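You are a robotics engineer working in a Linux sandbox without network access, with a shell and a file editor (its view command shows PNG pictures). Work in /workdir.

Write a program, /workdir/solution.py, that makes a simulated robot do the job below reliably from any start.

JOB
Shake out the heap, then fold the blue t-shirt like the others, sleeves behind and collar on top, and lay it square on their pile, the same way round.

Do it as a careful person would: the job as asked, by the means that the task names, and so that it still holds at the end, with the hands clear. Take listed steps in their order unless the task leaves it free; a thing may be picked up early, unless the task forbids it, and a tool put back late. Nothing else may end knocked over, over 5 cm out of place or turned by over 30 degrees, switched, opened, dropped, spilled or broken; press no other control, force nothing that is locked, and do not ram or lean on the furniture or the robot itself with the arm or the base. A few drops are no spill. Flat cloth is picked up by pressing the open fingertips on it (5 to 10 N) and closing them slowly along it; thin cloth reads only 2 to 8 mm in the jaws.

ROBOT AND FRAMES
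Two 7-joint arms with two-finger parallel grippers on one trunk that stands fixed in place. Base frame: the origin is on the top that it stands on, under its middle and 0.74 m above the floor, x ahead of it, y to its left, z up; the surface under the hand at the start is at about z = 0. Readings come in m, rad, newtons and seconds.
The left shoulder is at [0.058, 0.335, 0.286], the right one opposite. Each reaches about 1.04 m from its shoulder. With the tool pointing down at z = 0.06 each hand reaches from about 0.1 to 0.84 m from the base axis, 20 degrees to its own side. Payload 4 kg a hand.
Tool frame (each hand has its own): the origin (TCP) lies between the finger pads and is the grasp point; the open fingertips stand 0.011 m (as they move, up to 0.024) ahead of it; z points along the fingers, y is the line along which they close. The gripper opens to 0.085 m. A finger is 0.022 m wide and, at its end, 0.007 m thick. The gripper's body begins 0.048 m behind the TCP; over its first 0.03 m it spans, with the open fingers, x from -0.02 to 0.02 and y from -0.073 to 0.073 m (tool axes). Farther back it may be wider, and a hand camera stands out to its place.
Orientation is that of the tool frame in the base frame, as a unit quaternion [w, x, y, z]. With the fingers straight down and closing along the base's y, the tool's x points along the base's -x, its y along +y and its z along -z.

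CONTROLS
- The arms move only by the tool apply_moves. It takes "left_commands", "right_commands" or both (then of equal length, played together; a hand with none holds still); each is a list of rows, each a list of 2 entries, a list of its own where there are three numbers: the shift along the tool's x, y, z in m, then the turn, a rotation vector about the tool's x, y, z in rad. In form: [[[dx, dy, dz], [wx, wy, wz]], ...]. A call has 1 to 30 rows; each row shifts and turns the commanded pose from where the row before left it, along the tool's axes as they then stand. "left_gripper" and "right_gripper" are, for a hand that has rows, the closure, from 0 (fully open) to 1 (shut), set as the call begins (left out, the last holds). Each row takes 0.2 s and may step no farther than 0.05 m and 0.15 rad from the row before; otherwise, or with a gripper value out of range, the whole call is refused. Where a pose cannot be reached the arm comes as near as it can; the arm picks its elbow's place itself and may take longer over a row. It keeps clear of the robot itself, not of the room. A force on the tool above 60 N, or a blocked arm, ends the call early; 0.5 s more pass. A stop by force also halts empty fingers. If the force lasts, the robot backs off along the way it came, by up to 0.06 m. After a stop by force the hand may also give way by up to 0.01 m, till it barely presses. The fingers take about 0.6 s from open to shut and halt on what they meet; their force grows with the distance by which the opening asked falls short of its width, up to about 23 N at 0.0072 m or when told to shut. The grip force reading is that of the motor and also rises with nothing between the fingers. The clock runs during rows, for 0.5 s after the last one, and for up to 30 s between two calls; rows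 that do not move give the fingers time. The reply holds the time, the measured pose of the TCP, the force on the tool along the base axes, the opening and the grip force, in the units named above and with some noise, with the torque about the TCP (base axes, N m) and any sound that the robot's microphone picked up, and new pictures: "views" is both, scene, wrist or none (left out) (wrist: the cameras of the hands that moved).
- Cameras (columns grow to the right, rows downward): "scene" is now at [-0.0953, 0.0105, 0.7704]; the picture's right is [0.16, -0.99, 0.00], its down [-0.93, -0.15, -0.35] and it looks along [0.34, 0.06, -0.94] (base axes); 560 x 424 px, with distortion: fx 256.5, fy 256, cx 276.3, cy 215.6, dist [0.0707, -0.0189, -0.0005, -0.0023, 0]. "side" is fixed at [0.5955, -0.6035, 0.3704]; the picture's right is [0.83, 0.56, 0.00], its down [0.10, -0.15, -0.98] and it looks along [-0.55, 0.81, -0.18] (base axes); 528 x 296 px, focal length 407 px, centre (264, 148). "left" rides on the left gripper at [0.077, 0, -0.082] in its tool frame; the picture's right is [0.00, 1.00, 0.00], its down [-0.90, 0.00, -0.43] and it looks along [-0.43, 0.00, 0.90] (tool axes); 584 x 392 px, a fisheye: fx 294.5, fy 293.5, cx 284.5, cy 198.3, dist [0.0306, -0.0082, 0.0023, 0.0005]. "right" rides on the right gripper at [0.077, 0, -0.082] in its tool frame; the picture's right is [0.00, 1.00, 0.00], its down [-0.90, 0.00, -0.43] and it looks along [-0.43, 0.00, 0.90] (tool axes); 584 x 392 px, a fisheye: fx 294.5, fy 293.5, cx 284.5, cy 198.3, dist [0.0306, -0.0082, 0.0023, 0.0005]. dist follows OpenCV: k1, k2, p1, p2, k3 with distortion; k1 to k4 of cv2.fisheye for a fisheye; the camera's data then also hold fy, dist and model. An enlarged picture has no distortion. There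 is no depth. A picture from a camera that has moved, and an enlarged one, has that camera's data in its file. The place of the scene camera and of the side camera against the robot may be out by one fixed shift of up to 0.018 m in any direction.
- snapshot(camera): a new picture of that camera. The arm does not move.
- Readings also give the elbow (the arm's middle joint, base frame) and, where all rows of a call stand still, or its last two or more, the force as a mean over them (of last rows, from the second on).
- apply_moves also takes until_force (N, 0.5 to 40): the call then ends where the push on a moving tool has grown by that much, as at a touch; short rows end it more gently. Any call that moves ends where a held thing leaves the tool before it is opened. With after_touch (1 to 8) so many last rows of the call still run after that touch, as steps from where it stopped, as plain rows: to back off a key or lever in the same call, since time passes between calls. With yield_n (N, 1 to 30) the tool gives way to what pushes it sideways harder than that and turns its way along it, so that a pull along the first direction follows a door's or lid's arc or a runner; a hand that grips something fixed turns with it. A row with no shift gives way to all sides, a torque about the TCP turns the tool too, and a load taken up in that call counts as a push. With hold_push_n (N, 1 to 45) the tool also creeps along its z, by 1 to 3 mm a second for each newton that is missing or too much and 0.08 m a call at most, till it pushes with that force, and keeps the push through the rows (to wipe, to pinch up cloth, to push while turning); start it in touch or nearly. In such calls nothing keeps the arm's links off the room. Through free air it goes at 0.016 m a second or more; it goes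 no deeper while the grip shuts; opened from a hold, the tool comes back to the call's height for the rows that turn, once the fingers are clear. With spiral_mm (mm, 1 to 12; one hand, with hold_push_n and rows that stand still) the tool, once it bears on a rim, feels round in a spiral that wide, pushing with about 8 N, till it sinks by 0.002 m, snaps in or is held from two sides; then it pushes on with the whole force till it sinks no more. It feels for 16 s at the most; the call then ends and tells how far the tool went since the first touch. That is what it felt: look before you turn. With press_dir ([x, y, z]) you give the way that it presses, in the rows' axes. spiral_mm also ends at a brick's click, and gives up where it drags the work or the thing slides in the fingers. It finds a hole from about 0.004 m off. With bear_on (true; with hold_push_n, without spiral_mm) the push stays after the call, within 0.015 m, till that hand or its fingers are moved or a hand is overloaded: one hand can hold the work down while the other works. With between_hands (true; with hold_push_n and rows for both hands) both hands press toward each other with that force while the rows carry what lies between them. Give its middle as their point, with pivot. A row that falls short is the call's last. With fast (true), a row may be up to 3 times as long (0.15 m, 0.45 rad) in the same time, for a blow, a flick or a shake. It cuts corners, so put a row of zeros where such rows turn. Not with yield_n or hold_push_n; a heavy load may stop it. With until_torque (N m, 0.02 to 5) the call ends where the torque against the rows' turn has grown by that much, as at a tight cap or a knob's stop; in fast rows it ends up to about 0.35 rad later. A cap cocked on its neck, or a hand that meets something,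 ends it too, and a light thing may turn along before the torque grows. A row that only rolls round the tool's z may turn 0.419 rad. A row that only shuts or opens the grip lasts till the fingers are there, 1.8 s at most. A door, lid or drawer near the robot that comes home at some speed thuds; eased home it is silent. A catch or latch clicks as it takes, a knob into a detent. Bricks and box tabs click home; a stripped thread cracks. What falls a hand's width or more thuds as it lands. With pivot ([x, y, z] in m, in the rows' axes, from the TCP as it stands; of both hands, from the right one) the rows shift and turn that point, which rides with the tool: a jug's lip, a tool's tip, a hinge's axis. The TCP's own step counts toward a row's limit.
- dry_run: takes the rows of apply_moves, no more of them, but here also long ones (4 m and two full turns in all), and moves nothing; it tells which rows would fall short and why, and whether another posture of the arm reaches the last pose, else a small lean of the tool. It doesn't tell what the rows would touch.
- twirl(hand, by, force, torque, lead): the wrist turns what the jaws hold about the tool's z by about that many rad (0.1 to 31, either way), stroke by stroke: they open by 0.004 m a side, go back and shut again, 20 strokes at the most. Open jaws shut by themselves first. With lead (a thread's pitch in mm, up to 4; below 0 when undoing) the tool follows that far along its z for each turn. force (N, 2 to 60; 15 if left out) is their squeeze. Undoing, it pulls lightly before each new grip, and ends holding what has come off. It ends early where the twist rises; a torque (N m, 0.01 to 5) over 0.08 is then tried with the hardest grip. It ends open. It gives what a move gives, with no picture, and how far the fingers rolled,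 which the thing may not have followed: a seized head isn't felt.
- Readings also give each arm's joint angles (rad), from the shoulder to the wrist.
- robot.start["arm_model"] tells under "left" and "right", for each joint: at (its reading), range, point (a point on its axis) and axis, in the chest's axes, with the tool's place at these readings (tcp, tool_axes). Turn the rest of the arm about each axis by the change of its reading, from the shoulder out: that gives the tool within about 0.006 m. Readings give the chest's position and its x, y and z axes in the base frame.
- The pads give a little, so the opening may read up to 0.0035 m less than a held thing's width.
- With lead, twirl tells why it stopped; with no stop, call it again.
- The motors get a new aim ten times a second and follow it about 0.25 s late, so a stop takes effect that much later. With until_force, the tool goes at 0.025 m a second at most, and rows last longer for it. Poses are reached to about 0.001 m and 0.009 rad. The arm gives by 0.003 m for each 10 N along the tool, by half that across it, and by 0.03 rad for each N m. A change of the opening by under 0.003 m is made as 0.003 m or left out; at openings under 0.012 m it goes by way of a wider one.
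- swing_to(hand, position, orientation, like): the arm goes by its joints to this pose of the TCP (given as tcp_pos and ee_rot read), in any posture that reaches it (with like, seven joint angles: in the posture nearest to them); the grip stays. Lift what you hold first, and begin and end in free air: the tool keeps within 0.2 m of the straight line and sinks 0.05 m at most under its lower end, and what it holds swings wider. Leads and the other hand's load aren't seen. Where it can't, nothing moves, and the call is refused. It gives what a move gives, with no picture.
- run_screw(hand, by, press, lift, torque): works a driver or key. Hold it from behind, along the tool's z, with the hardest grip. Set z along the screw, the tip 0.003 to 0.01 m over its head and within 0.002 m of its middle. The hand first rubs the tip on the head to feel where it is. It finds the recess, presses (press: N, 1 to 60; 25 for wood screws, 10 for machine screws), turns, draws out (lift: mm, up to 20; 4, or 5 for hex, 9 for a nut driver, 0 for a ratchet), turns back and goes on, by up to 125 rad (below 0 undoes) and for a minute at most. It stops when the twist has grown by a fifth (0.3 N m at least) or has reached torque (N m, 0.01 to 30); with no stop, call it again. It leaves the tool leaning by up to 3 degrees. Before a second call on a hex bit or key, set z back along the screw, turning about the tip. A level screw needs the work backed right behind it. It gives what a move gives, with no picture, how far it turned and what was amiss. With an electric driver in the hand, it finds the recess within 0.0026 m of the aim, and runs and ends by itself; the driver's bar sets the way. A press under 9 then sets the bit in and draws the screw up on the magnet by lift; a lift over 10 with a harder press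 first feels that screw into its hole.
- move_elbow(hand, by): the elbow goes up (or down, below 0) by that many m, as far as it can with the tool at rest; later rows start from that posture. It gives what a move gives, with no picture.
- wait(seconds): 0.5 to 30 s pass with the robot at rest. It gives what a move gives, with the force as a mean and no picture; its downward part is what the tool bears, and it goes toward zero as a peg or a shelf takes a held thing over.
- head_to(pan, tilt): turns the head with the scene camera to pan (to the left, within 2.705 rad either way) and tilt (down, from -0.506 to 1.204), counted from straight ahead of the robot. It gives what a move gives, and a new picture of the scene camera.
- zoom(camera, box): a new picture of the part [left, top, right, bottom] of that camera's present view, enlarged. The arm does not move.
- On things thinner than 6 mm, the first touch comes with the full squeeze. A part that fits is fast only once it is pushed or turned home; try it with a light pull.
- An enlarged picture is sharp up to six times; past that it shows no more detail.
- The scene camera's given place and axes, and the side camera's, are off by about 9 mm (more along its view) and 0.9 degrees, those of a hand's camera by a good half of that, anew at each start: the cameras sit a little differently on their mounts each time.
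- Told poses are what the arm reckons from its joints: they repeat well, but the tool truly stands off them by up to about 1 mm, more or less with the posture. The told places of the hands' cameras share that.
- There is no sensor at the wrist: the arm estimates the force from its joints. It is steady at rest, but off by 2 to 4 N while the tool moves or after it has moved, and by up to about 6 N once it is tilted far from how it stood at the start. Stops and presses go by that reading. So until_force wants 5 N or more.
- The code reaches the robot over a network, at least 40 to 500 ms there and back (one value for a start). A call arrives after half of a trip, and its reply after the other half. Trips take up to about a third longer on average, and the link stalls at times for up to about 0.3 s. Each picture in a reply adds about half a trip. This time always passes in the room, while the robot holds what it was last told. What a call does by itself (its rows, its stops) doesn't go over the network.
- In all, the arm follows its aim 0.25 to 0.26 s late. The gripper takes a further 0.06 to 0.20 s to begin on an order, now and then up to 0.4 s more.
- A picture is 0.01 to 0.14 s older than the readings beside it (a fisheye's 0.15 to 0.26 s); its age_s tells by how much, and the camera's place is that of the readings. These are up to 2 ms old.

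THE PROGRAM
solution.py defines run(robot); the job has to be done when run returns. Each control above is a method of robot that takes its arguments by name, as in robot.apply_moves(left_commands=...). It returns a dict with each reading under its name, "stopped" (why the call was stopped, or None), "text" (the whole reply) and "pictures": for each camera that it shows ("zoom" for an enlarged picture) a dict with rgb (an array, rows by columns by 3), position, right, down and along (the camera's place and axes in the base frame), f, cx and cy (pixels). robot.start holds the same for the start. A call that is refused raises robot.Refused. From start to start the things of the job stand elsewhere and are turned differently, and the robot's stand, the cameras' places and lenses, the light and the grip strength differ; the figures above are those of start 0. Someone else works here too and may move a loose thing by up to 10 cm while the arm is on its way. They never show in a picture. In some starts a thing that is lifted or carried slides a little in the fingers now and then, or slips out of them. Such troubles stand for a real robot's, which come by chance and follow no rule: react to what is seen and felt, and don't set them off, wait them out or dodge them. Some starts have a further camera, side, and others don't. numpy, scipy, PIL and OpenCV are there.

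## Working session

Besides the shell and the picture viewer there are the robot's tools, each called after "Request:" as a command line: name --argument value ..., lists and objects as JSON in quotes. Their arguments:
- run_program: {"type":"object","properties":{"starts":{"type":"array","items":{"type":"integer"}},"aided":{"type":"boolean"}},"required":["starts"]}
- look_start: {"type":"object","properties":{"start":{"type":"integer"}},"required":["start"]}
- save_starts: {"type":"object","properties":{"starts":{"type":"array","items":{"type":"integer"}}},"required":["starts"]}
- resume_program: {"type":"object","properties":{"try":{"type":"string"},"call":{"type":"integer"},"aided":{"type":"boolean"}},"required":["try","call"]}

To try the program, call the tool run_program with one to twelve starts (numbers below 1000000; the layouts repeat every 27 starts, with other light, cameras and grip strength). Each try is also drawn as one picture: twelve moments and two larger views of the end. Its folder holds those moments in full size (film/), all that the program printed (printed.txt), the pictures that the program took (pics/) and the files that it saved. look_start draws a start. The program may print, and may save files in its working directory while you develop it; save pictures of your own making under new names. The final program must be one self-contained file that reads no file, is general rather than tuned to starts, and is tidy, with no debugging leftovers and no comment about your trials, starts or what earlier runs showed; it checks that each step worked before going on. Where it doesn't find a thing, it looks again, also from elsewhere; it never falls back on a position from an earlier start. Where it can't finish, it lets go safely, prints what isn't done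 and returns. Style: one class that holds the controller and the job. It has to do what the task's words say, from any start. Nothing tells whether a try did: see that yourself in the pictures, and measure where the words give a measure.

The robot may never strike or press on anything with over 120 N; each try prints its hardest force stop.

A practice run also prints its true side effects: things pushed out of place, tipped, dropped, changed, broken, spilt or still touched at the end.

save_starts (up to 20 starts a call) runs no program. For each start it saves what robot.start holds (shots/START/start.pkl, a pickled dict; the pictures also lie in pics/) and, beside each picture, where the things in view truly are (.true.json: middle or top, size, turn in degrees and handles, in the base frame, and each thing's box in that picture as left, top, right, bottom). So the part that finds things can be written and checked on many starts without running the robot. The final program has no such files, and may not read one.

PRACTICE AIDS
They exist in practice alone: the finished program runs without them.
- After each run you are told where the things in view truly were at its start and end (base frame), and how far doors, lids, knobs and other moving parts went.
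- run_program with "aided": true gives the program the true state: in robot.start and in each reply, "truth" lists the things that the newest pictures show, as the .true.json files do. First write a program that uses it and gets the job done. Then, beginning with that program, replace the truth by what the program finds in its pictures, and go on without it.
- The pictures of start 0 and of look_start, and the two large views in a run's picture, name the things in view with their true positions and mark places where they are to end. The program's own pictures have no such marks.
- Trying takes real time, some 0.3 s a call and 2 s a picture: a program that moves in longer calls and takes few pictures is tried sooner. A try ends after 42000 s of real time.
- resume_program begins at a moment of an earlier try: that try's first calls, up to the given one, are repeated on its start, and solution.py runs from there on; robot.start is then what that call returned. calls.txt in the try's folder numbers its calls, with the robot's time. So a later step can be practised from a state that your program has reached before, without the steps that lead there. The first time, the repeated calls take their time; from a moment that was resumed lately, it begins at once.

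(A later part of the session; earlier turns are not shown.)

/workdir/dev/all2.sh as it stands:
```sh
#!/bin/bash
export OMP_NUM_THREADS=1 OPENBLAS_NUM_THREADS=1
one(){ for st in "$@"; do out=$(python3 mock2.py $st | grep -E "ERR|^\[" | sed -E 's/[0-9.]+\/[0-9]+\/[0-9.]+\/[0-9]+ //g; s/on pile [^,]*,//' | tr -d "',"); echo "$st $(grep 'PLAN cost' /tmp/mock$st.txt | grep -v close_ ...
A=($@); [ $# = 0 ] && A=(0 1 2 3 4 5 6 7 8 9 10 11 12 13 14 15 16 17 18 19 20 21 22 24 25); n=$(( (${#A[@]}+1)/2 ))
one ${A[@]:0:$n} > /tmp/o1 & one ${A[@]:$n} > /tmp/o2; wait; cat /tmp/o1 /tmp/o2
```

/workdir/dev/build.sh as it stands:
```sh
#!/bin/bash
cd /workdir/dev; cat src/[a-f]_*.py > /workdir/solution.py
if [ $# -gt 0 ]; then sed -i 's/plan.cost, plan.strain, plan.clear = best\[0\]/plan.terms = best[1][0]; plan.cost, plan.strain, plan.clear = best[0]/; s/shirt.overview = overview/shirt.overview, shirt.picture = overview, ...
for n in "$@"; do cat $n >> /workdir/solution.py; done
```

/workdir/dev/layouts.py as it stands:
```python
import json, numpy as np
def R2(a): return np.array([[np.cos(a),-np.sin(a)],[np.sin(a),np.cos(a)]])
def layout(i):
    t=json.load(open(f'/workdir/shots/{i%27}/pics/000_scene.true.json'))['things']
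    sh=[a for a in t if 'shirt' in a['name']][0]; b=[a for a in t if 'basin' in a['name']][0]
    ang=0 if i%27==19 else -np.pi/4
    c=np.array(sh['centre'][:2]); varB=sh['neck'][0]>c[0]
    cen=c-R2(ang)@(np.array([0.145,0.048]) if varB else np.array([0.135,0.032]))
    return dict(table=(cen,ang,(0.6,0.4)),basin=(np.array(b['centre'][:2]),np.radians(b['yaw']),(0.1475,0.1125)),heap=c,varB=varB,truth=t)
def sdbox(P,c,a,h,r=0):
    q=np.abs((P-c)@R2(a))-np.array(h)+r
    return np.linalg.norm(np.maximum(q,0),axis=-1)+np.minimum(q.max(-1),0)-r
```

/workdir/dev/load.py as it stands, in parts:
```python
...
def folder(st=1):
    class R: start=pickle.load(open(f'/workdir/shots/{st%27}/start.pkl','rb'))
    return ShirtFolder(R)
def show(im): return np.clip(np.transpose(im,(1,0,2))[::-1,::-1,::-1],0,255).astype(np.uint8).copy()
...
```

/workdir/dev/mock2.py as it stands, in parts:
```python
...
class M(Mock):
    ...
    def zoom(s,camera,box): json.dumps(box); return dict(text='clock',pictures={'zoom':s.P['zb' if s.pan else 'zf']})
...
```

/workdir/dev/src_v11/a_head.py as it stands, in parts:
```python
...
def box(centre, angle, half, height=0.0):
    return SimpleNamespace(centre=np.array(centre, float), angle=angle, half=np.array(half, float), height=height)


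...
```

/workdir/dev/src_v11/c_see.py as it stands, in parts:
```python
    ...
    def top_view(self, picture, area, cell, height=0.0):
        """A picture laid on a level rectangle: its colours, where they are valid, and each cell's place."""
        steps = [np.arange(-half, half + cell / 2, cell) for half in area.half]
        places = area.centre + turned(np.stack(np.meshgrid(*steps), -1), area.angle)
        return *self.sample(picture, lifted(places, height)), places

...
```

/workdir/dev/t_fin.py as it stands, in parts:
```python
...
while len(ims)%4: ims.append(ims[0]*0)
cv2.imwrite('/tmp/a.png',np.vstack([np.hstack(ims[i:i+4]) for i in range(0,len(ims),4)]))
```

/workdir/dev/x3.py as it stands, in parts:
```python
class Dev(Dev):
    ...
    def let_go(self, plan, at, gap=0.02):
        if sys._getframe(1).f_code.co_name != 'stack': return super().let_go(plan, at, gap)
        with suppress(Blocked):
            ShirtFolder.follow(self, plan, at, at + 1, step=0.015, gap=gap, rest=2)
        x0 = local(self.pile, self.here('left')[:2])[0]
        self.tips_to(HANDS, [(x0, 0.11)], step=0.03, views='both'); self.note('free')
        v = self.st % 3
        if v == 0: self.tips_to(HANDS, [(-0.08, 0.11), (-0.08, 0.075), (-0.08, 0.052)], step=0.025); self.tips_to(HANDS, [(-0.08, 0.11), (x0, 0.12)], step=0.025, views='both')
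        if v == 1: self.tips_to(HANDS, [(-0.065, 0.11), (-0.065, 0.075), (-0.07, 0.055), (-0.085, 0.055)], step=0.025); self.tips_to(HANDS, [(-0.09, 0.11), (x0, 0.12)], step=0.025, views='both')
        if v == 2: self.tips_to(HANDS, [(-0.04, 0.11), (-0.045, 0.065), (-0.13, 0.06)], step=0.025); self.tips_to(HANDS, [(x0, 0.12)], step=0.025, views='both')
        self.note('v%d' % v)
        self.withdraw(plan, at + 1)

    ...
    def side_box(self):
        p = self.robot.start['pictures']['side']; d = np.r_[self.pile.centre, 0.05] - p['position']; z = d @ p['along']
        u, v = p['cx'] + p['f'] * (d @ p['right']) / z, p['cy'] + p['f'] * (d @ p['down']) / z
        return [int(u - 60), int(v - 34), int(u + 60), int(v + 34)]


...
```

```bash
cd /workdir/dev; export OMP_NUM_THREADS=1; sed -i "s/if sys._getframe(1).f_code.co_name != 'stack': return super().let_go(plan, at, gap)/if 'stack' not in [f.name for f in __import__('traceback').extract_stack()]: return super().let_go(plan, at, gap)/" x3.py; ./build.sh dbg.py x3.py; ./all2.sh 1 2 8 10 12 13 14 16 21 23 26 6 | cut -c1-330; grep -A70 "STEP pat" /tmp/mock13.txt | cut -c1-170 | head -60
```

```text
1 bas:7 han:15 lay:17 han:10 lay:25 tuc:21 tuc:12 sta:42 pat:24 bas:8  short 0 miss 1   LAID 0.32 -0.18 68 [basin 0.21/99/0.00/99 ends 0.77/12/1.32/1 hem 1.02/2/1.02/1 tuck 0.78/2/1.02/7 tuck 0.53/1/1.02/5 [0.432 0.174] stack free top 116 mid 33 neck [-13 -455 2] v1 top 116 mid 33 neck [-13 -455 2] end top 116 mid 33 neck [-13 -
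2 bas:7 han:21 lay:24 han:6 lay:18 tuc:19 tuc:14 sta:45 pat:25 bas:8  short 0 miss 0   LAID 0.50 -0.11 124 [basin 0.21/99/0.00/99 ends 0.78/12/1.32/1 hem 1.01/1/1.02/1 tuck 0.78/2/1.03/11 tuck 0.54/1/1.02/5 [0.432 0.174] stack free top 116 mid 33 neck [-8 -543 2] v2 top 116 mid 33 neck [-8 -543 2] end top 116 mid 33 neck [-8 -54
8 bas:7 han:15 lay:24 han:6 lay:21 tuc:17 tuc:14 sta:55 pat:29 bas:8  short 0 miss 0   LAID 0.52 -0.14 124 [basin 0.21/99/0.00/99 ends 0.78/12/1.96/1 hem 1.02/2/1.02/2 tuck 0.78/2/1.03/8 tuck 0.53/1/1.02/5 [0.432 0.174] stack free top 116 mid 33 neck [-145 -446 2] v2 top 116 mid 33 neck [-145 -446 2] end top 116 mid 33 neck [-14
10 bas:6 han:15 lay:25 han:6 lay:21 tuc:16 tuc:14 sta:45 pat:24 bas:7  short 0 miss 0   LAID 0.52 -0.14 124 [basin 0.21/99/0.00/99 ends 0.78/12/1.32/0 hem 1.02/2/1.02/2 tuck 0.78/2/1.03/8 tuck 0.53/1/1.02/5 [0.432 0.174] stack free top 116 mid 33 neck [-23 -450 2] v1 top 116 mid 33 neck [-23 -450 2] end top 116 mid 33 neck [-23 
12 bas:6 han:14 lay:25 han:6 lay:21 tuc:15 tuc:13 sta:50 pat:30 bas:8  short 0 miss 0   LAID 0.54 -0.16 124 [basin 0.21/99/0.00/99 ends 0.78/12/1.32/1 hem 1.02/1/1.02/1 tuck 0.78/2/1.03/7 tuck 0.53/1/1.02/5 [0.432 0.174] stack free top 116 mid 33 neck [-69 -616 2] v0 top 116 mid 33 neck [-69 -616 2] end top 116 mid 33 neck [-69 
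13 bas:6 han:21 lay:19 han:10 lay:25 tuc:19 tuc:10 sta:46 pat:14 bas:6  short 0 miss 0   LAID 0.40 -0.32 110 [basin 0.21/99/0.00/99 ends 0.77/12/1.31/1 hem 1.02/2/1.02/1 tuck 0.78/1/1.02/7 tuck 0.53/1/1.02/5 [0.432 0.174] stack free top 116 mid 33 neck [246 -594 2] v1 top 116 mid 33 neck [246 -594 2] end top 116 mid 33 neck [246
14 bas:6 han:15 lay:25 han:6 lay:21 tuc:17 tuc:14 sta:49 pat:25 bas:7  short 0 miss 0   LAID 0.52 -0.14 124 [basin 0.21/99/0.00/99 ends 0.78/12/1.32/0 hem 1.02/2/1.02/2 tuck 0.78/2/1.03/8 tuck 0.53/1/1.02/5 [0.432 0.174] stack free top 116 mid 33 neck [-232 -377 2] v2 top 116 mid 33 neck [-232 -377 2] end top 116 mid 33 neck [-2
16 bas:5 han:17 lay:25 han:7 lay:20 tuc:16 tuc:12 sta:41 pat:16 bas:6  short 0 miss 0   LAID 0.47 -0.22 124 [basin 0.21/99/0.00/99 ends 0.77/11/1.95/1 hem 1.01/1/1.02/1 tuck 0.78/2/1.02/7 tuck 0.54/1/1.02/5 [0.432 0.174] stack free top 116 mid 33 neck [-14 -426 2] v1 top 116 mid 33 neck [-14 -426 2] end top 116 mid 33 neck [-14 
21 bas:7 han:14 lay:16 han:10 lay:24 tuc:21 tuc:12 sta:58 pat:34 bas:7  short 0 miss 1   LAID 0.32 -0.18 68 [basin 0.21/99/0.00/99 ends 0.78/12/1.95/1 hem 1.02/2/1.02/2 tuck 0.78/2/1.02/7 tuck 0.53/1/1.02/5 [0.432 0.174] stack free top 116 mid 33 neck [-291 -561 2] v0 top 116 mid 33 neck [-291 -561 2] end top 116 mid 33 neck [-2
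23 bas:8 han:14 lay:17 han:10 lay:24 tuc:21 tuc:12 sta:45 pat:26 bas:8  short 0 miss 1   LAID 0.32 -0.18 68 [basin 0.21/99/0.00/99 ends 0.78/12/1.95/1 hem 1.02/2/1.02/2 tuck 0.78/2/1.03/7 tuck 0.53/1/1.02/5 [0.432 0.174] stack free top 116 mid 33 neck [-306 -553 2] v2 top 116 mid 33 neck [-306 -553 2] end top 116 mid 33 neck [-3
26 bas:5 han:23 lay:25 han:7 lay:21 tuc:14 tuc:11 sta:69 pat:14 bas:5  short 0 miss 0   LAID 0.47 -0.29 124 [basin 0.21/99/0.00/99 ends 0.77/12/1.31/1 hem 1.01/1/1.01/1 tuck 0.78/2/1.02/7 tuck 0.53/1/1.02/5 [0.432 0.174] stack free top 116 mid 33 neck [-78 -376 2] v2 top 116 mid 33 neck [-78 -376 2] end top 116 mid 33 neck [-78 
6 bas:5 han:37 lay:32 han:11 lay:26 tuc:14 tuc:10 sta:107 pat:14 bas:5  short 0 miss 0   LAID 0.45 -0.34 124 [basin 0.21/99/0.00/99 ends 0.77/12/1.32/1 hem 1.02/1/1.02/1 tuck 0.78/2/1.03/7 tuck 0.53/1/1.02/5 [0.432 0.174] stack free top 116 mid 33 neck [76 -444 2] v0 top 116 mid 33 neck [76 -444 2] end top 116 mid 33 neck [76 -4
  STEP pat
  PLAN cost 14 strain 0.3 handicap 0 pat of 5 1.3s clear {'smooth': 12}
  DENSE pat 0.204 1 21
133 swing_to[] swing<set_out<pat clock 237.8 real 0/21 
     l tip [0.33, 0.54, 0.23] yaw/lean [3.74, 0.1, -0.19] F [0, 0, 7] gap 0.03 0 [0.4, 0.2, 1.0, 1.9, 0.1, 1.1, -0.0]
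134 apply_moves[15] follow<follow<set_out clock 241.6 real 0/21 
     l tip [0.3226, -0.1141, 0.3] yaw/lean [2.25, -0.16, 0.19] F [0, 0, 7] gap 0.04 0 [1.3, 0.3, 0.3, 1.5, -0.0, 1.1, -0.1]
135 apply_moves[27] follow<follow<pat clock 247.8 real 0/21 
     l tip [-0.328, 0.219, 0.1099] yaw/lean [0.43, -0.04, -0.02] F [0, 0, 7] gap 0.04 0 [2.4, 0.6, -0.6, 1.8, 0.4, 0.9, -0.5]
  NOTE pre top 116 mid 33 neck [246, -594, 2]
136 apply_moves[3] follow<follow<pat clock 249.2 real 0/21 
     l tip [-0.328, 0.2191, 0.053] yaw/lean [0.43, -0.06, -0.03] F [0, 0, 7] gap 0.04 0 [2.5, 0.7, -0.6, 1.9, 0.5, 0.8, -0.6]
137 apply_moves[3] follow<follow<pat clock 250.6 real 0/21 
     l tip [-0.328, 0.2191, 0.11] yaw/lean [0.44, 0.03, 0.01] F [0, 0, 7] gap 0.04 0 [2.4, 0.5, -0.6, 1.9, 0.4, 0.8, -0.6]
  NOTE p0 top 116 mid 33 neck [246, -594, 2]
138 apply_moves[6] follow<follow<pat clock 252.6 real 0/21 
     l tip [-0.2691, 0.2465, 0.053] yaw/lean [0.43, -0.08, -0.04] F [0, 0, 7] gap 0.04 0 [2.5, 0.6, -0.6, 2.1, 0.5, 0.7, -0.6]
139 apply_moves[3] follow<follow<pat clock 254.0 real 0/21 
     l tip [-0.2692, 0.2465, 0.11] yaw/lean [0.44, 0.01, 0.01] F [0, 0, 7] gap 0.04 0 [2.4, 0.4, -0.7, 2.1, 0.4, 0.7, -0.6]
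  NOTE p1 top 116 mid 33 neck [246, -594, 2]
140 apply_moves[6] follow<follow<pat clock 256.0 real 0/21 
     l tip [-0.2102, 0.274, 0.053] yaw/lean [0.43, -0.13, -0.06] F [0, 0, 7] gap 0.04 0 [2.4, 0.5, -0.6, 2.2, 0.4, 0.7, -0.7]
141 apply_moves[3] follow<follow<pat clock 257.4 real 0/21 
     l tip [-0.2103, 0.274, 0.11] yaw/lean [0.43, -0.08, -0.04] F [0, 0, 7] gap 0.04 0 [2.3, 0.4, -0.7, 2.2, 0.3, 0.8, -0.6]
  NOTE p2 top 116 mid 33 neck [246, -594, 2]
142 apply_moves[22] follow<follow<withdraw clock 262.6 real 0/21 
     l tip [0.1409, 0.1427, 0.3] yaw/lean [1.93, -0.06, -0.11] F [0, 0, 7] gap 0.04 0 [1.3, -0.2, 0.0, 2.0, 0.1, 1.4, -0.1]
143 apply_moves[22] follow<follow<withdraw clock 267.8 real 0/21 
     l tip [0.3301, 0.54, 0.23] yaw/lean [3.75, 0.09, -0.18] F [0, 0, 7] gap 0.04 0 [0.3, 0.2, 0.9, 1.9, 0.1, 1.1, -0.1]
144 snapshot[] picture<turn_head<look clock None real 0/21 
145 zoom[] enlarged<look<look clock None real 0/21 
  LOOK 7 share 0.25 emblem None {'name': 'blue t-shirt', 'centre': [0.172, -0.104, 0.033], 'corners': [[0.202, -0.209, 0.03], [0.234, -0.037, 0.004], [0.142, 0.015, 0.004
  NOTE end2 top 116 mid 33 neck [246, -594, 2]
146 zoom[] fold_and_stack<work<trial clock None real 0/22 
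147 head_to[] turn_head<restore_basin<work clock 267.8 real 0/22 
148 snapshot[] picture<turn_head<restore_basin clock None real 0/22 
  PLAN cost 6 strain 0.1 handicap 0 basin_plan of 5 0.2s clear {'smooth': 5}
  DENSE basin_plan 0.474 7 10
  STEP slide_basin
149 swing_to[] swing<set_out<slide_basin clock 270.8 real 0/22 
     r tip [0.33, -0.54, 0.23] yaw/lean [4.35, 0.02, -0.09] F [0, 0, 7] gap 0.03 0 [-1.0, 0.2, -0.3, 1.8, 0.0, 1.2, 1.9]
150 apply_moves[5] follow<follow<set_out clock 272.6 real 0/22 
     r tip [0.2286, -0.7067, 0.27] yaw/lean [3.93, 0.02, 0.08] F [0, 0, 7] gap 0.05 0 [-1.2, 0.2, -0.1, 1.6, 0.1, 1.2, 1.9]
151 wait[] slide_basin<attempt<attempt clock 273.1 real 0/22 
152 snapshot[] picture<slide_basin<attempt clock None real 0/22 
153 apply_moves[4] follow<follow<slide_basin clock 274.7 real 0/22 
     r tip [0.279, -0.7571, 0.135] yaw/lean [3.93, -0.0, 0.0] F [0, 0, 7] gap 0.05 0 [-1.2, 0.6, -0.1, 1.6, 0.0, 1.0, 1.8]
154 apply_moves[4] follow<follow<slide_basin clock 276.3 real 0/22 
     r tip [0.279, -0.7571, 0.061] yaw/lean [3.93, 0.0, 0.0] F [0, 0, 7] gap 0.05 0 [-1.1, 0.7, -0.1, 1.7, 0.1, 0.8, 1.8]
155 apply_moves[1] slide_basin<attempt<attempt clock 277.3 real 0/22 
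     r tip [0.279, -0.7571, 0.061] yaw/lean [3.93, 0.0, 0.0] F [0, 0, 7] gap 0.004 0 [-1.1, 0.7, -0.1, 1.7, 0.1, 0.8, 1.8]
156 apply_moves[6] slide_basin<attempt<attempt clock 279.3 real 0/22 
     r tip [0.4045, -0.6316, 0.061] yaw/lean [3.93, 0.0, -0.0] F [0, 0, 7] gap 0.004 0 [-0.8, 0.6, -0.1, 1.8, 0.0, 0.7, 1.5]
157 apply_moves[6] slide_basin<attempt<attempt clock 281.3 real 0/22 
     r tip [0.5299, -0.5063, 0.061] yaw/lean [3.93, 0.0, -0.0] F [0, 0, 7] gap 0.004 0 [-0.4, 0.7, -0.0, 1.6, 0.0, 0.8, 1.1]
158 apply_moves[6] slide_basin<attempt<attempt clock 283.3 real 0/22 
     r tip [0.6553, -0.3809, 0.061] yaw/lean [3.93, -0.0, 0.0] F [0, 0, 7] gap 0.004 0 [-0.1, 0.9, -0.0, 1.2, 0.0, 1.0, 0.9]
159 apply_moves[4] slide_basin<attempt<attempt clock 284.9 real 0/22 
     r tip [0.5765, -0.3078, 0.061] yaw/lean [3.7, 0.0, -0.0] F [0, 0, 7] gap 0.004 0 [0.1, 0.7, 0.0, 1.6, -0.0, 0.9, 0.6]
160 apply_moves[7] follow<follow<slide_basin clock 287.1 real 0/22 
```

Request:
run_program --starts '[298,312,305,307,309,310,311,313,318,320,323,303]' --aided true

```text
start 298: the program ran to its end; ended at 428 s after 195 calls; force stops 0; side effects: none; picture: runs/025_start298/film.png
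truly, at the start (base frame, m): blue t-shirt middle [0.224, 0.033, 0.033], its own corners (two of the hem, then the upper outer ends) [[0.275, -0.02, 0.002], [0.226, 0.021, 0.002], [0.263, 0.131, 0.001], [0.209, -0.063, 0.001]], the middle of its top edge [0.173, 0.109, 0.002], 20% lying open; washing basin middle [0.584, -0.014, 0.043], turned -43.0 degrees
truly, at the end (base frame, m): blue t-shirt middle [-0.135, 0.45, 0.055], its own corners (two of the hem, then the upper outer ends) [[-0.104, 0.58, 0.056], [-0.055, 0.483, 0.064], [-0.102, 0.475, 0.054], [-0.108, 0.478, 0.053]], the middle of its top edge [-0.06, 0.523, 0.043], 29% lying open
['basin', '0.19/24/0.32/99', 'ends', '0.66/16/1.36/3', 'hem', '1.03/2/1.03/2', 'tuck', '0.78/1/1.02/7', 'tuck', '0.56/2/1.07/6', '[0.441 0.18 ]', 'stack', 'free top 82 mid 58 neck [99, 5, 45]', 'v1 top 82 mid 57 neck [94, 2, 47]', 'on pile True [-0.121 -0.102] [0.102 0.099] look 6', 'end top 82 mid 57 neck [94, 2, 47]', 'pat', 'pre top 82 mid 57 neck [94, 2, 47]', 'p0 top 82 mid 57 neck [94, 2, 47]', 'p1 top 82 mid 56 neck [92, 1, 46]', 'p2 top 81 mid 55 neck [94, 2, 43]', 'on pile True [-0.121 -0.104] [0.1   0.097] look 7', 'end2 top 81 mid 55 neck [94, 2, 43]', 'basin', 'basin']
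real 5957 clock 427.5

start 312: the program ran to its end; ended at 426 s after 194 calls; force stops 0; side effects: none; picture: runs/025_start312/film.png
truly, at the start (base frame, m): blue t-shirt middle [0.172, 0.037, 0.033], its own corners (two of the hem, then the upper outer ends) [[0.121, 0.091, 0.002], [0.17, 0.049, 0.002], [0.133, -0.06, 0.001], [0.187, 0.133, 0.001]], the middle of its top edge [0.223, -0.038, 0.002], 20% lying open; washing basin middle [0.503, -0.011, 0.043], turned -38.0 degrees
truly, at the end (base frame, m): blue t-shirt middle [-0.133, 0.42, 0.054], its own corners (two of the hem, then the upper outer ends) [[-0.122, 0.54, 0.046], [-0.057, 0.466, 0.059], [-0.085, 0.456, 0.047], [-0.121, 0.454, 0.048]], the middle of its top edge [-0.05, 0.497, 0.043], 29% lying open
['basin', '0.19/99/0.00/99', 'ends', '0.67/14/0.84/3', 'hem', '0.97/2/0.97/2', 'tuck', '0.77/2/1.01/7', 'tuck', '0.55/3/1.06/5', '[0.438 0.18 ]', 'stack', 'free top 81 mid 56 neck [103, -3, 43]', 'v0 top 81 mid 55 neck [99, -2, 43]', 'on pile True [-0.12  -0.096] [0.104 0.102] look 6', 'end top 81 mid 55 neck [99, -2, 43]', 'pat', 'pre top 81 mid 55 neck [99, -2, 43]', 'p0 top 81 mid 55 neck [99, -2, 43]', 'p1 top 79 mid 54 neck [95, -3, 43]', 'p2 top 75 mid 54 neck [101, -3, 43]', 'on pile True [-0.12  -0.096] [0.106 0.102] look 7', 'end2 top 75 mid 54 neck [101, -3, 43]', 'basin', 'basin']
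real 6255 clock 425.4

start 305: the program ran to its end; ended at 496 s after 195 calls; force stops 0; side effects: none; picture: runs/025_start305/film.png
truly, at the start (base frame, m): blue t-shirt middle [0.224, 0.033, 0.033], its own corners (two of the hem, then the upper outer ends) [[0.275, -0.02, 0.002], [0.226, 0.021, 0.002], [0.263, 0.131, 0.001], [0.209, -0.063, 0.001]], the middle of its top edge [0.173, 0.109, 0.002], 20% lying open; washing basin middle [0.572, -0.043, 0.043], turned -55.0 degrees
truly, at the end (base frame, m): blue t-shirt middle [-0.164, 0.427, 0.051], its own corners (two of the hem, then the upper outer ends) [[-0.148, 0.515, 0.06], [-0.081, 0.467, 0.055], [-0.133, 0.451, 0.047], [-0.139, 0.475, 0.049]], the middle of its top edge [-0.101, 0.506, 0.051], 28% lying open
['basin', '0.19/24/0.48/99', 'ends', '0.66/16/1.31/2', 'hem', '0.99/1/0.99/2', 'tuck', '0.77/1/1.01/7', 'tuck', '0.54/2/1.04/5', '[0.444 0.174]', 'stack', 'free top 79 mid 56 neck [102, 3, 43]', 'v2 top 79 mid 53 neck [55, -5, 53]', 'on pile False [-0.153 -0.113] [0.067 0.111] look 6', 'end top 79 mid 53 neck [55, -5, 53]', 'pat', 'pre top 79 mid 53 neck [55, -5, 53]', 'p0 top 79 mid 52 neck [54, -6, 53]', 'p1 top 74 mid 51 neck [55, -8, 53]', 'p2 top 73 mid 51 neck [55, -8, 51]', 'on pile False [-0.154 -0.114] [0.067 0.11 ] look 7', 'end2 top 73 mid 51 neck [56, -8, 51]', 'basin', 'basin']
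real 7207 clock 495.1

start 307: the program ran to its end; ended at 446 s after 191 calls; force stops 0; side effects: none; picture: runs/025_start307/film.png
truly, at the start (base frame, m): blue t-shirt middle [0.224, 0.033, 0.033], its own corners (two of the hem, then the upper outer ends) [[0.275, -0.02, 0.002], [0.226, 0.021, 0.002], [0.263, 0.131, 0.001], [0.209, -0.063, 0.001]], the middle of its top edge [0.173, 0.109, 0.002], 20% lying open; washing basin middle [0.571, -0.05, 0.043], turned -32.0 degrees
truly, at the end (base frame, m): blue t-shirt middle [-0.145, 0.44, 0.053], its own corners (two of the hem, then the upper outer ends) [[-0.099, 0.548, 0.046], [-0.042, 0.487, 0.048], [-0.102, 0.45, 0.048], [-0.111, 0.477, 0.046]], the middle of its top edge [-0.063, 0.514, 0.046], 27% lying open
['basin', '0.19/28/0.48/99', 'ends', '0.67/14/0.85/3', 'hem', '1.02/3/1.02/3', 'tuck', '0.78/2/1.03/7', 'tuck', '0.55/2/1.05/6', '[0.444 0.174]', 'stack', 'free top 81 mid 54 neck [104, 3, 44]', 'v1 top 79 mid 53 neck [96, 0, 46]', 'on pile True [-0.122 -0.091] [0.105 0.105] look 6', 'end top 79 mid 53 neck [96, 0, 46]', 'pat', 'pre top 79 mid 53 neck [96, 0, 46]', 'p0 top 78 mid 53 neck [96, 0, 46]', 'p1 top 76 mid 53 neck [96, 0, 46]', 'p2 top 76 mid 53 neck [98, 1, 46]', 'on pile True [-0.12 -0.09] [0.105 0.105] look 7', 'end2 top 76 mid 53 neck [98, 1, 46]', 'basin', 'basin']
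real 6243 clock 445.6

start 309: the program ran to its end; ended at 507 s after 194 calls; force stops 0; side effects: none; picture: runs/025_start309/film.png
truly, at the start (base frame, m): blue t-shirt middle [0.242, 0.037, 0.033], its own corners (two of the hem, then the upper outer ends) [[0.192, 0.091, 0.002], [0.241, 0.049, 0.002], [0.203, -0.06, 0.001], [0.258, 0.133, 0.001]], the middle of its top edge [0.294, -0.038, 0.002], 20% lying open; washing basin middle [0.57, -0.011, 0.043], turned -52.0 degrees
truly, at the end (base frame, m): blue t-shirt middle [-0.101, 0.442, 0.054], its own corners (two of the hem, then the upper outer ends) [[-0.08, 0.551, 0.062], [-0.011, 0.485, 0.049], [-0.073, 0.47, 0.046], [-0.094, 0.497, 0.046]], the middle of its top edge [-0.019, 0.521, 0.043], 29% lying open
['basin', '0.19/99/0.00/99', 'ends', '0.69/13/0.86/3', 'hem', '0.98/2/0.98/2', 'tuck', '0.77/2/1.01/7', 'tuck', '0.54/2/1.04/6', '[0.441 0.174]', 'stack', 'free top 80 mid 56 neck [105, 1, 43]', 'v0 top 78 mid 55 neck [103, 0, 43]', 'on pile True [-0.118 -0.108] [0.112 0.097] look 6', 'end top 78 mid 55 neck [103, 0, 43]', 'pat', 'pre top 78 mid 55 neck [103, 0, 43]', 'p0 top 78 mid 55 neck [103, 0, 43]', 'p1 top 78 mid 55 neck [102, 1, 43]', 'p2 top 78 mid 54 neck [103, 1, 43]', 'on pile True [-0.12  -0.108] [0.112 0.097] look 7', 'end2 top 78 mid 54 neck [103, 1, 43]', 'basin', 'basin']
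real 6900 clock 506.9

start 310: the program ran to its end; ended at 449 s after 191 calls; force stops 0; side effects: none; picture: runs/025_start310/film.png
truly, at the start (base frame, m): blue t-shirt middle [0.172, -0.104, 0.033], its own corners (two of the hem, then the upper outer ends) [[0.121, -0.051, 0.002], [0.17, -0.092, 0.002], [0.133, -0.202, 0.001], [0.187, -0.008, 0.001]], the middle of its top edge [0.223, -0.179, 0.002], 20% lying open; washing basin middle [0.501, -0.187, 0.043], turned -58.0 degrees
truly, at the end (base frame, m): blue t-shirt middle [-0.265, 0.231, 0.055], its own corners (two of the hem, then the upper outer ends) [[-0.19, 0.321, 0.052], [-0.201, 0.203, 0.054], [-0.217, 0.206, 0.061], [-0.238, 0.273, 0.055]], the middle of its top edge [-0.152, 0.261, 0.043], 28% lying open
['basin', '0.19/99/0.00/99', 'ends', '0.66/15/1.05/3', 'hem', '0.98/2/0.98/2', 'tuck', '0.76/1/1.00/7', 'tuck', '0.54/1/1.04/6', '[0.441 0.174]', 'stack', 'free top 83 mid 58 neck [103, -15, 43]', 'v1 top 80 mid 57 neck [88, -24, 43]', 'on pile False [-0.129 -0.118] [0.103 0.085] look 6', 'end top 80 mid 57 neck [88, -24, 43]', 'pat', 'pre top 80 mid 57 neck [88, -24, 43]', 'p0 top 80 mid 57 neck [88, -24, 43]', 'p1 top 78 mid 56 neck [88, -24, 43]', 'p2 top 77 mid 55 neck [90, -25, 43]', 'on pile False [-0.13  -0.119] [0.105 0.086] look 7', 'end2 top 77 mid 55 neck [90, -25, 43]', 'basin', 'basin']
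real 6498 clock 448.7

start 311: the program ran to its end; ended at 512 s after 193 calls; force stops 0; side effects: none; picture: runs/025_start311/film.png
truly, at the start (base frame, m): blue t-shirt middle [0.224, 0.033, 0.033], its own corners (two of the hem, then the upper outer ends) [[0.275, -0.02, 0.002], [0.226, 0.021, 0.002], [0.263, 0.131, 0.001], [0.209, -0.063, 0.001]], the middle of its top edge [0.173, 0.109, 0.002], 20% lying open; washing basin middle [0.588, -0.06, 0.043], turned -47.0 degrees
truly, at the end (base frame, m): blue t-shirt middle [-0.133, 0.411, 0.055], its own corners (two of the hem, then the upper outer ends) [[-0.155, 0.519, 0.052], [-0.071, 0.502, 0.048], [-0.112, 0.434, 0.047], [-0.137, 0.442, 0.047]], the middle of its top edge [-0.106, 0.52, 0.043], 28% lying open
['basin', '0.19/23/0.33/99', 'ends', '0.66/15/0.84/3', 'hem', '0.99/2/0.99/2', 'tuck', '0.78/1/1.03/7', 'tuck', '0.55/2/1.06/6', '[0.444 0.174]', 'stack', 'free top 81 mid 57 neck [99, -3, 43]', 'v2 top 81 mid 57 neck [99, -3, 43]', 'on pile True [-0.118 -0.098] [0.101 0.094] look 6', 'end top 81 mid 57 neck [99, -3, 43]', 'pat', 'pre top 81 mid 57 neck [99, -3, 43]', 'p0 top 81 mid 56 neck [98, -3, 43]', 'p1 top 79 mid 55 neck [97, -4, 43]', 'p2 top 75 mid 55 neck [101, -4, 43]', 'on pile True [-0.121 -0.098] [0.103 0.093] look 7', 'end2 top 75 mid 55 neck [101, -4, 43]', 'basin', 'basin']
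real 7115 clock 511.7

start 313: the program ran to its end; ended at 487 s after 213 calls; force stops 0; side effects: none; picture: runs/025_start313/film.png
truly, at the start (base frame, m): blue t-shirt middle [0.189, -0.073, 0.033], its own corners (two of the hem, then the upper outer ends) [[0.24, -0.126, 0.002], [0.191, -0.085, 0.002], [0.228, 0.025, 0.001], [0.174, -0.169, 0.001]], the middle of its top edge [0.138, 0.003, 0.002], 20% lying open; washing basin middle [0.55, -0.146, 0.043], turned -34.0 degrees
truly, at the end (base frame, m): blue t-shirt middle [-0.18, 0.27, 0.055], its own corners (two of the hem, then the upper outer ends) [[-0.133, 0.361, 0.053], [-0.095, 0.313, 0.057], [-0.126, 0.275, 0.063], [-0.148, 0.296, 0.047]], the middle of its top edge [-0.105, 0.344, 0.044], 27% lying open
['basin', '0.19/99/0.00/99', 'ends', '0.64/16/1.35/3', 'shoulders', '0.68/13/0.86/3', 'hem', '1.02/3/1.02/2', 'tuck', '0.77/2/1.01/7', 'tuck', '0.56/3/1.08/6', '[0.441 0.18 ]', 'stack', 'free top 85 mid 58 neck [97, -7, 43]', 'v1 top 83 mid 56 neck [86, -13, 47]', 'on pile False [-0.125 -0.099] [0.096 0.094] look 7', 'end top 83 mid 56 neck [86, -13, 47]', 'pat', 'pre top 83 mid 56 neck [86, -13, 47]', 'p0 top 83 mid 56 neck [86, -13, 47]', 'p1 top 81 mid 55 neck [87, -14, 48]', 'p2 top 78 mid 55 neck [90, -13, 44]', 'on pile True [-0.125 -0.1  ] [0.098 0.094] look 8', 'end2 top 78 mid 55 neck [88, -13, 44]', 'basin', 'basin']
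real 7083 clock 486.6

start 318: the program ran to its end; ended at 444 s after 197 calls; force stops 0; side effects: none; picture: runs/025_start318/film.png
truly, at the start (base frame, m): blue t-shirt middle [0.242, 0.037, 0.033], its own corners (two of the hem, then the upper outer ends) [[0.192, 0.091, 0.002], [0.241, 0.049, 0.002], [0.203, -0.06, 0.001], [0.258, 0.133, 0.001]], the middle of its top edge [0.294, -0.038, 0.002], 20% lying open; washing basin middle [0.57, -0.024, 0.043], turned -48.0 degrees
truly, at the end (base frame, m): blue t-shirt middle [-0.098, 0.453, 0.054], its own corners (two of the hem, then the upper outer ends) [[-0.09, 0.555, 0.056], [-0.027, 0.522, 0.052], [-0.073, 0.485, 0.047], [-0.101, 0.482, 0.053]], the middle of its top edge [-0.047, 0.554, 0.043], 29% lying open
['basin', '0.19/99/0.00/99', 'ends', '0.69/15/1.38/3', 'hem', '1.02/3/1.02/2', 'tuck', '0.78/2/1.02/7', 'tuck', '0.55/2/1.06/5', '[0.438 0.177]', 'stack', 'free top 80 mid 56 neck [104, -5, 43]', 'v0 top 80 mid 56 neck [100, -5, 43]', 'on pile True [-0.118 -0.105] [0.104 0.094] look 6', 'end top 80 mid 56 neck [100, -5, 43]', 'pat', 'pre top 80 mid 56 neck [100, -5, 43]', 'p0 top 80 mid 56 neck [100, -6, 43]', 'p1 top 79 mid 55 neck [100, -6, 43]', 'p2 top 74 mid 54 neck [103, -7, 43]', 'on pile True [-0.118 -0.106] [0.105 0.093] look 7', 'end2 top 74 mid 54 neck [103, -7, 43]', 'basin', 'basin']
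real 6239 clock 444.3

start 320: the program ran to its end; ended at 432 s after 191 calls; force stops 0; side effects: none; picture: runs/025_start320/film.png
truly, at the start (base frame, m): blue t-shirt middle [0.242, 0.037, 0.033], its own corners (two of the hem, then the upper outer ends) [[0.192, 0.091, 0.002], [0.241, 0.049, 0.002], [0.203, -0.06, 0.001], [0.258, 0.133, 0.001]], the middle of its top edge [0.294, -0.038, 0.002], 20% lying open; washing basin middle [0.614, -0.037, 0.043], turned -46.0 degrees
truly, at the end (base frame, m): blue t-shirt middle [-0.155, 0.405, 0.053], its own corners (two of the hem, then the upper outer ends) [[-0.19, 0.521, 0.048], [-0.102, 0.482, 0.056], [-0.134, 0.441, 0.046], [-0.168, 0.445, 0.05]], the middle of its top edge [-0.121, 0.512, 0.043], 29% lying open
['basin', '0.19/99/0.00/99', 'ends', '0.68/13/0.85/3', 'hem', '1.00/2/1.00/2', 'tuck', '0.77/2/1.01/7', 'tuck', '0.56/3/1.07/5', '[0.438 0.18 ]', 'stack', 'free top 76 mid 55 neck [101, -2, 44]', 'v2 top 76 mid 55 neck [101, -2, 44]', 'on pile True [-0.119 -0.098] [0.104 0.102] look 6', 'end top 76 mid 55 neck [101, -2, 44]', 'pat', 'pre top 76 mid 55 neck [101, -2, 44]', 'p0 top 76 mid 55 neck [101, -2, 44]', 'p1 top 75 mid 54 neck [100, -3, 43]', 'p2 top 74 mid 53 neck [101, -3, 43]', 'on pile True [-0.122 -0.098] [0.104 0.101] look 7', 'end2 top 74 mid 53 neck [101, -3, 43]', 'basin', 'basin']
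real 6095 clock 432.1

start 323: the program ran to its end; ended at 477 s after 192 calls; force stops 0; side effects: none; picture: runs/025_start323/film.png
truly, at the start (base frame, m): blue t-shirt middle [0.189, -0.143, 0.033], its own corners (two of the hem, then the upper outer ends) [[0.24, -0.197, 0.002], [0.191, -0.155, 0.002], [0.228, -0.046, 0.001], [0.174, -0.239, 0.001]], the middle of its top edge [0.138, -0.068, 0.002], 20% lying open; washing basin middle [0.542, -0.204, 0.043], turned -44.0 degrees
truly, at the end (base frame, m): blue t-shirt middle [-0.19, 0.115, 0.053], its own corners (two of the hem, then the upper outer ends) [[-0.193, 0.21, 0.063], [-0.126, 0.18, 0.06], [-0.155, 0.159, 0.058], [-0.189, 0.172, 0.046]], the middle of its top edge [-0.124, 0.195, 0.055], 27% lying open
['basin', '0.19/28/0.48/99', 'ends', '0.66/15/0.85/3', 'hem', '0.97/3/0.97/4', 'tuck', '0.77/2/1.01/7', 'tuck', '0.55/2/1.05/6', '[0.447 0.174]', 'stack', 'free top 83 mid 57 neck [98, -10, 43]', 'v2 top 83 mid 55 neck [64, -36, 61]', 'on pile False [-0.142 -0.115] [0.08  0.088] look 6', 'end top 83 mid 55 neck [64, -36, 61]', 'pat', 'pre top 83 mid 55 neck [64, -36, 61]', 'p0 top 82 mid 54 neck [63, -36, 61]', 'p1 top 82 mid 53 neck [63, -35, 61]', 'p2 top 77 mid 53 neck [64, -34, 55]', 'on pile False [-0.14  -0.112] [0.08  0.088] look 7', 'end2 top 77 mid 53 neck [64, -34, 55]', 'basin', 'basin']
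real 6840 clock 476.5

start 303: the program ran to its end; ended at 531 s after 194 calls; force stops 0; side effects: none; picture: runs/025_start303/film.png
truly, at the start (base frame, m): blue t-shirt middle [0.154, -0.179, 0.033], its own corners (two of the hem, then the upper outer ends) [[0.204, -0.232, 0.002], [0.155, -0.191, 0.002], [0.193, -0.081, 0.001], [0.138, -0.275, 0.001]], the middle of its top edge [0.102, -0.104, 0.002], 20% lying open; washing basin middle [0.512, -0.25, 0.043], turned -35.0 degrees
truly, at the end (base frame, m): blue t-shirt middle [-0.266, 0.166, 0.057], its own corners (two of the hem, then the upper outer ends) [[-0.21, 0.235, 0.063], [-0.197, 0.208, 0.051], [-0.216, 0.183, 0.06], [-0.255, 0.215, 0.055]], the middle of its top edge [-0.17, 0.229, 0.05], 26% lying open; washing basin middle [0.511, -0.249, 0.043], turned -35.0 degrees
['basin', '0.19/99/0.00/99', 'ends', '0.66/14/0.85/3', 'hem', '0.98/3/0.98/3', 'tuck', '0.76/2/0.99/7', 'tuck', '0.55/2/1.06/6', '[0.447 0.174]', 'stack', 'free top 89 mid 59 neck [92, -12, 49]', 'v0 top 88 mid 59 neck [90, -12, 50]', 'on pile True [-0.122 -0.08 ] [0.106 0.098] look 6', 'end top 88 mid 59 neck [90, -12, 50]', 'pat', 'pre top 88 mid 59 neck [90, -12, 50]', 'p0 top 89 mid 58 neck [90, -12, 50]', 'p1 top 87 mid 57 neck [87, -11, 48]', 'p2 top 82 mid 57 neck [94, -12, 50]', 'on pile True [-0.122 -0.082] [0.105 0.098] look 7', 'end2 top 82 mid 57 neck [94, -12, 50]', 'basin', 'basin']
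real 7253 clock 530.0
```

```bash
cd /workdir/dev; export OMP_NUM_THREADS=1; python3 - <<'E'
from load import *
rows=[]
for k in (-2,-1):
    ims=[]
    for st in (312,318,303,311):
        f=folder(st); N=sorted(glob.glob(f'/workdir/runs/025_start{st}/look*.pkl')); d=pickle.load(open(N[k],'rb')); f.mount=d['mount']; p=d['pile']
        col,s,pl=f.top_view(d['picture'],box(p.centre,p.angle,(0.14,0.14)),0.0007,0.055); im=show(col*s[...,None]+128*~s[...,None]); cv2.putText(im,str(st)+(' before',' after')[k],(3,14),0,0.5,(0,0,255),1); ims.append(im)
    rows.append(np.hstack(ims))
for k in (0,1):
    ims=[]
    for st in (312,318,303,311):
        Z=[z for z in sorted(glob.glob(f'/workdir/runs/025_start{st}/pics/*zoom.png')) if json.load(open(z[:-4]+'.json'))['position'][2]<0.5]
        ims.append(cv2.resize(cv2.imread(Z[k]),(401,226),interpolation=cv2.INTER_AREA) if len(Z)>1 else np.zeros((226,401,3),np.uint8))
    rows.append(np.hstack(ims))
cv2.imwrite('/tmp/a.png',np.vstack(rows))
E
```

```text
(no output)
```

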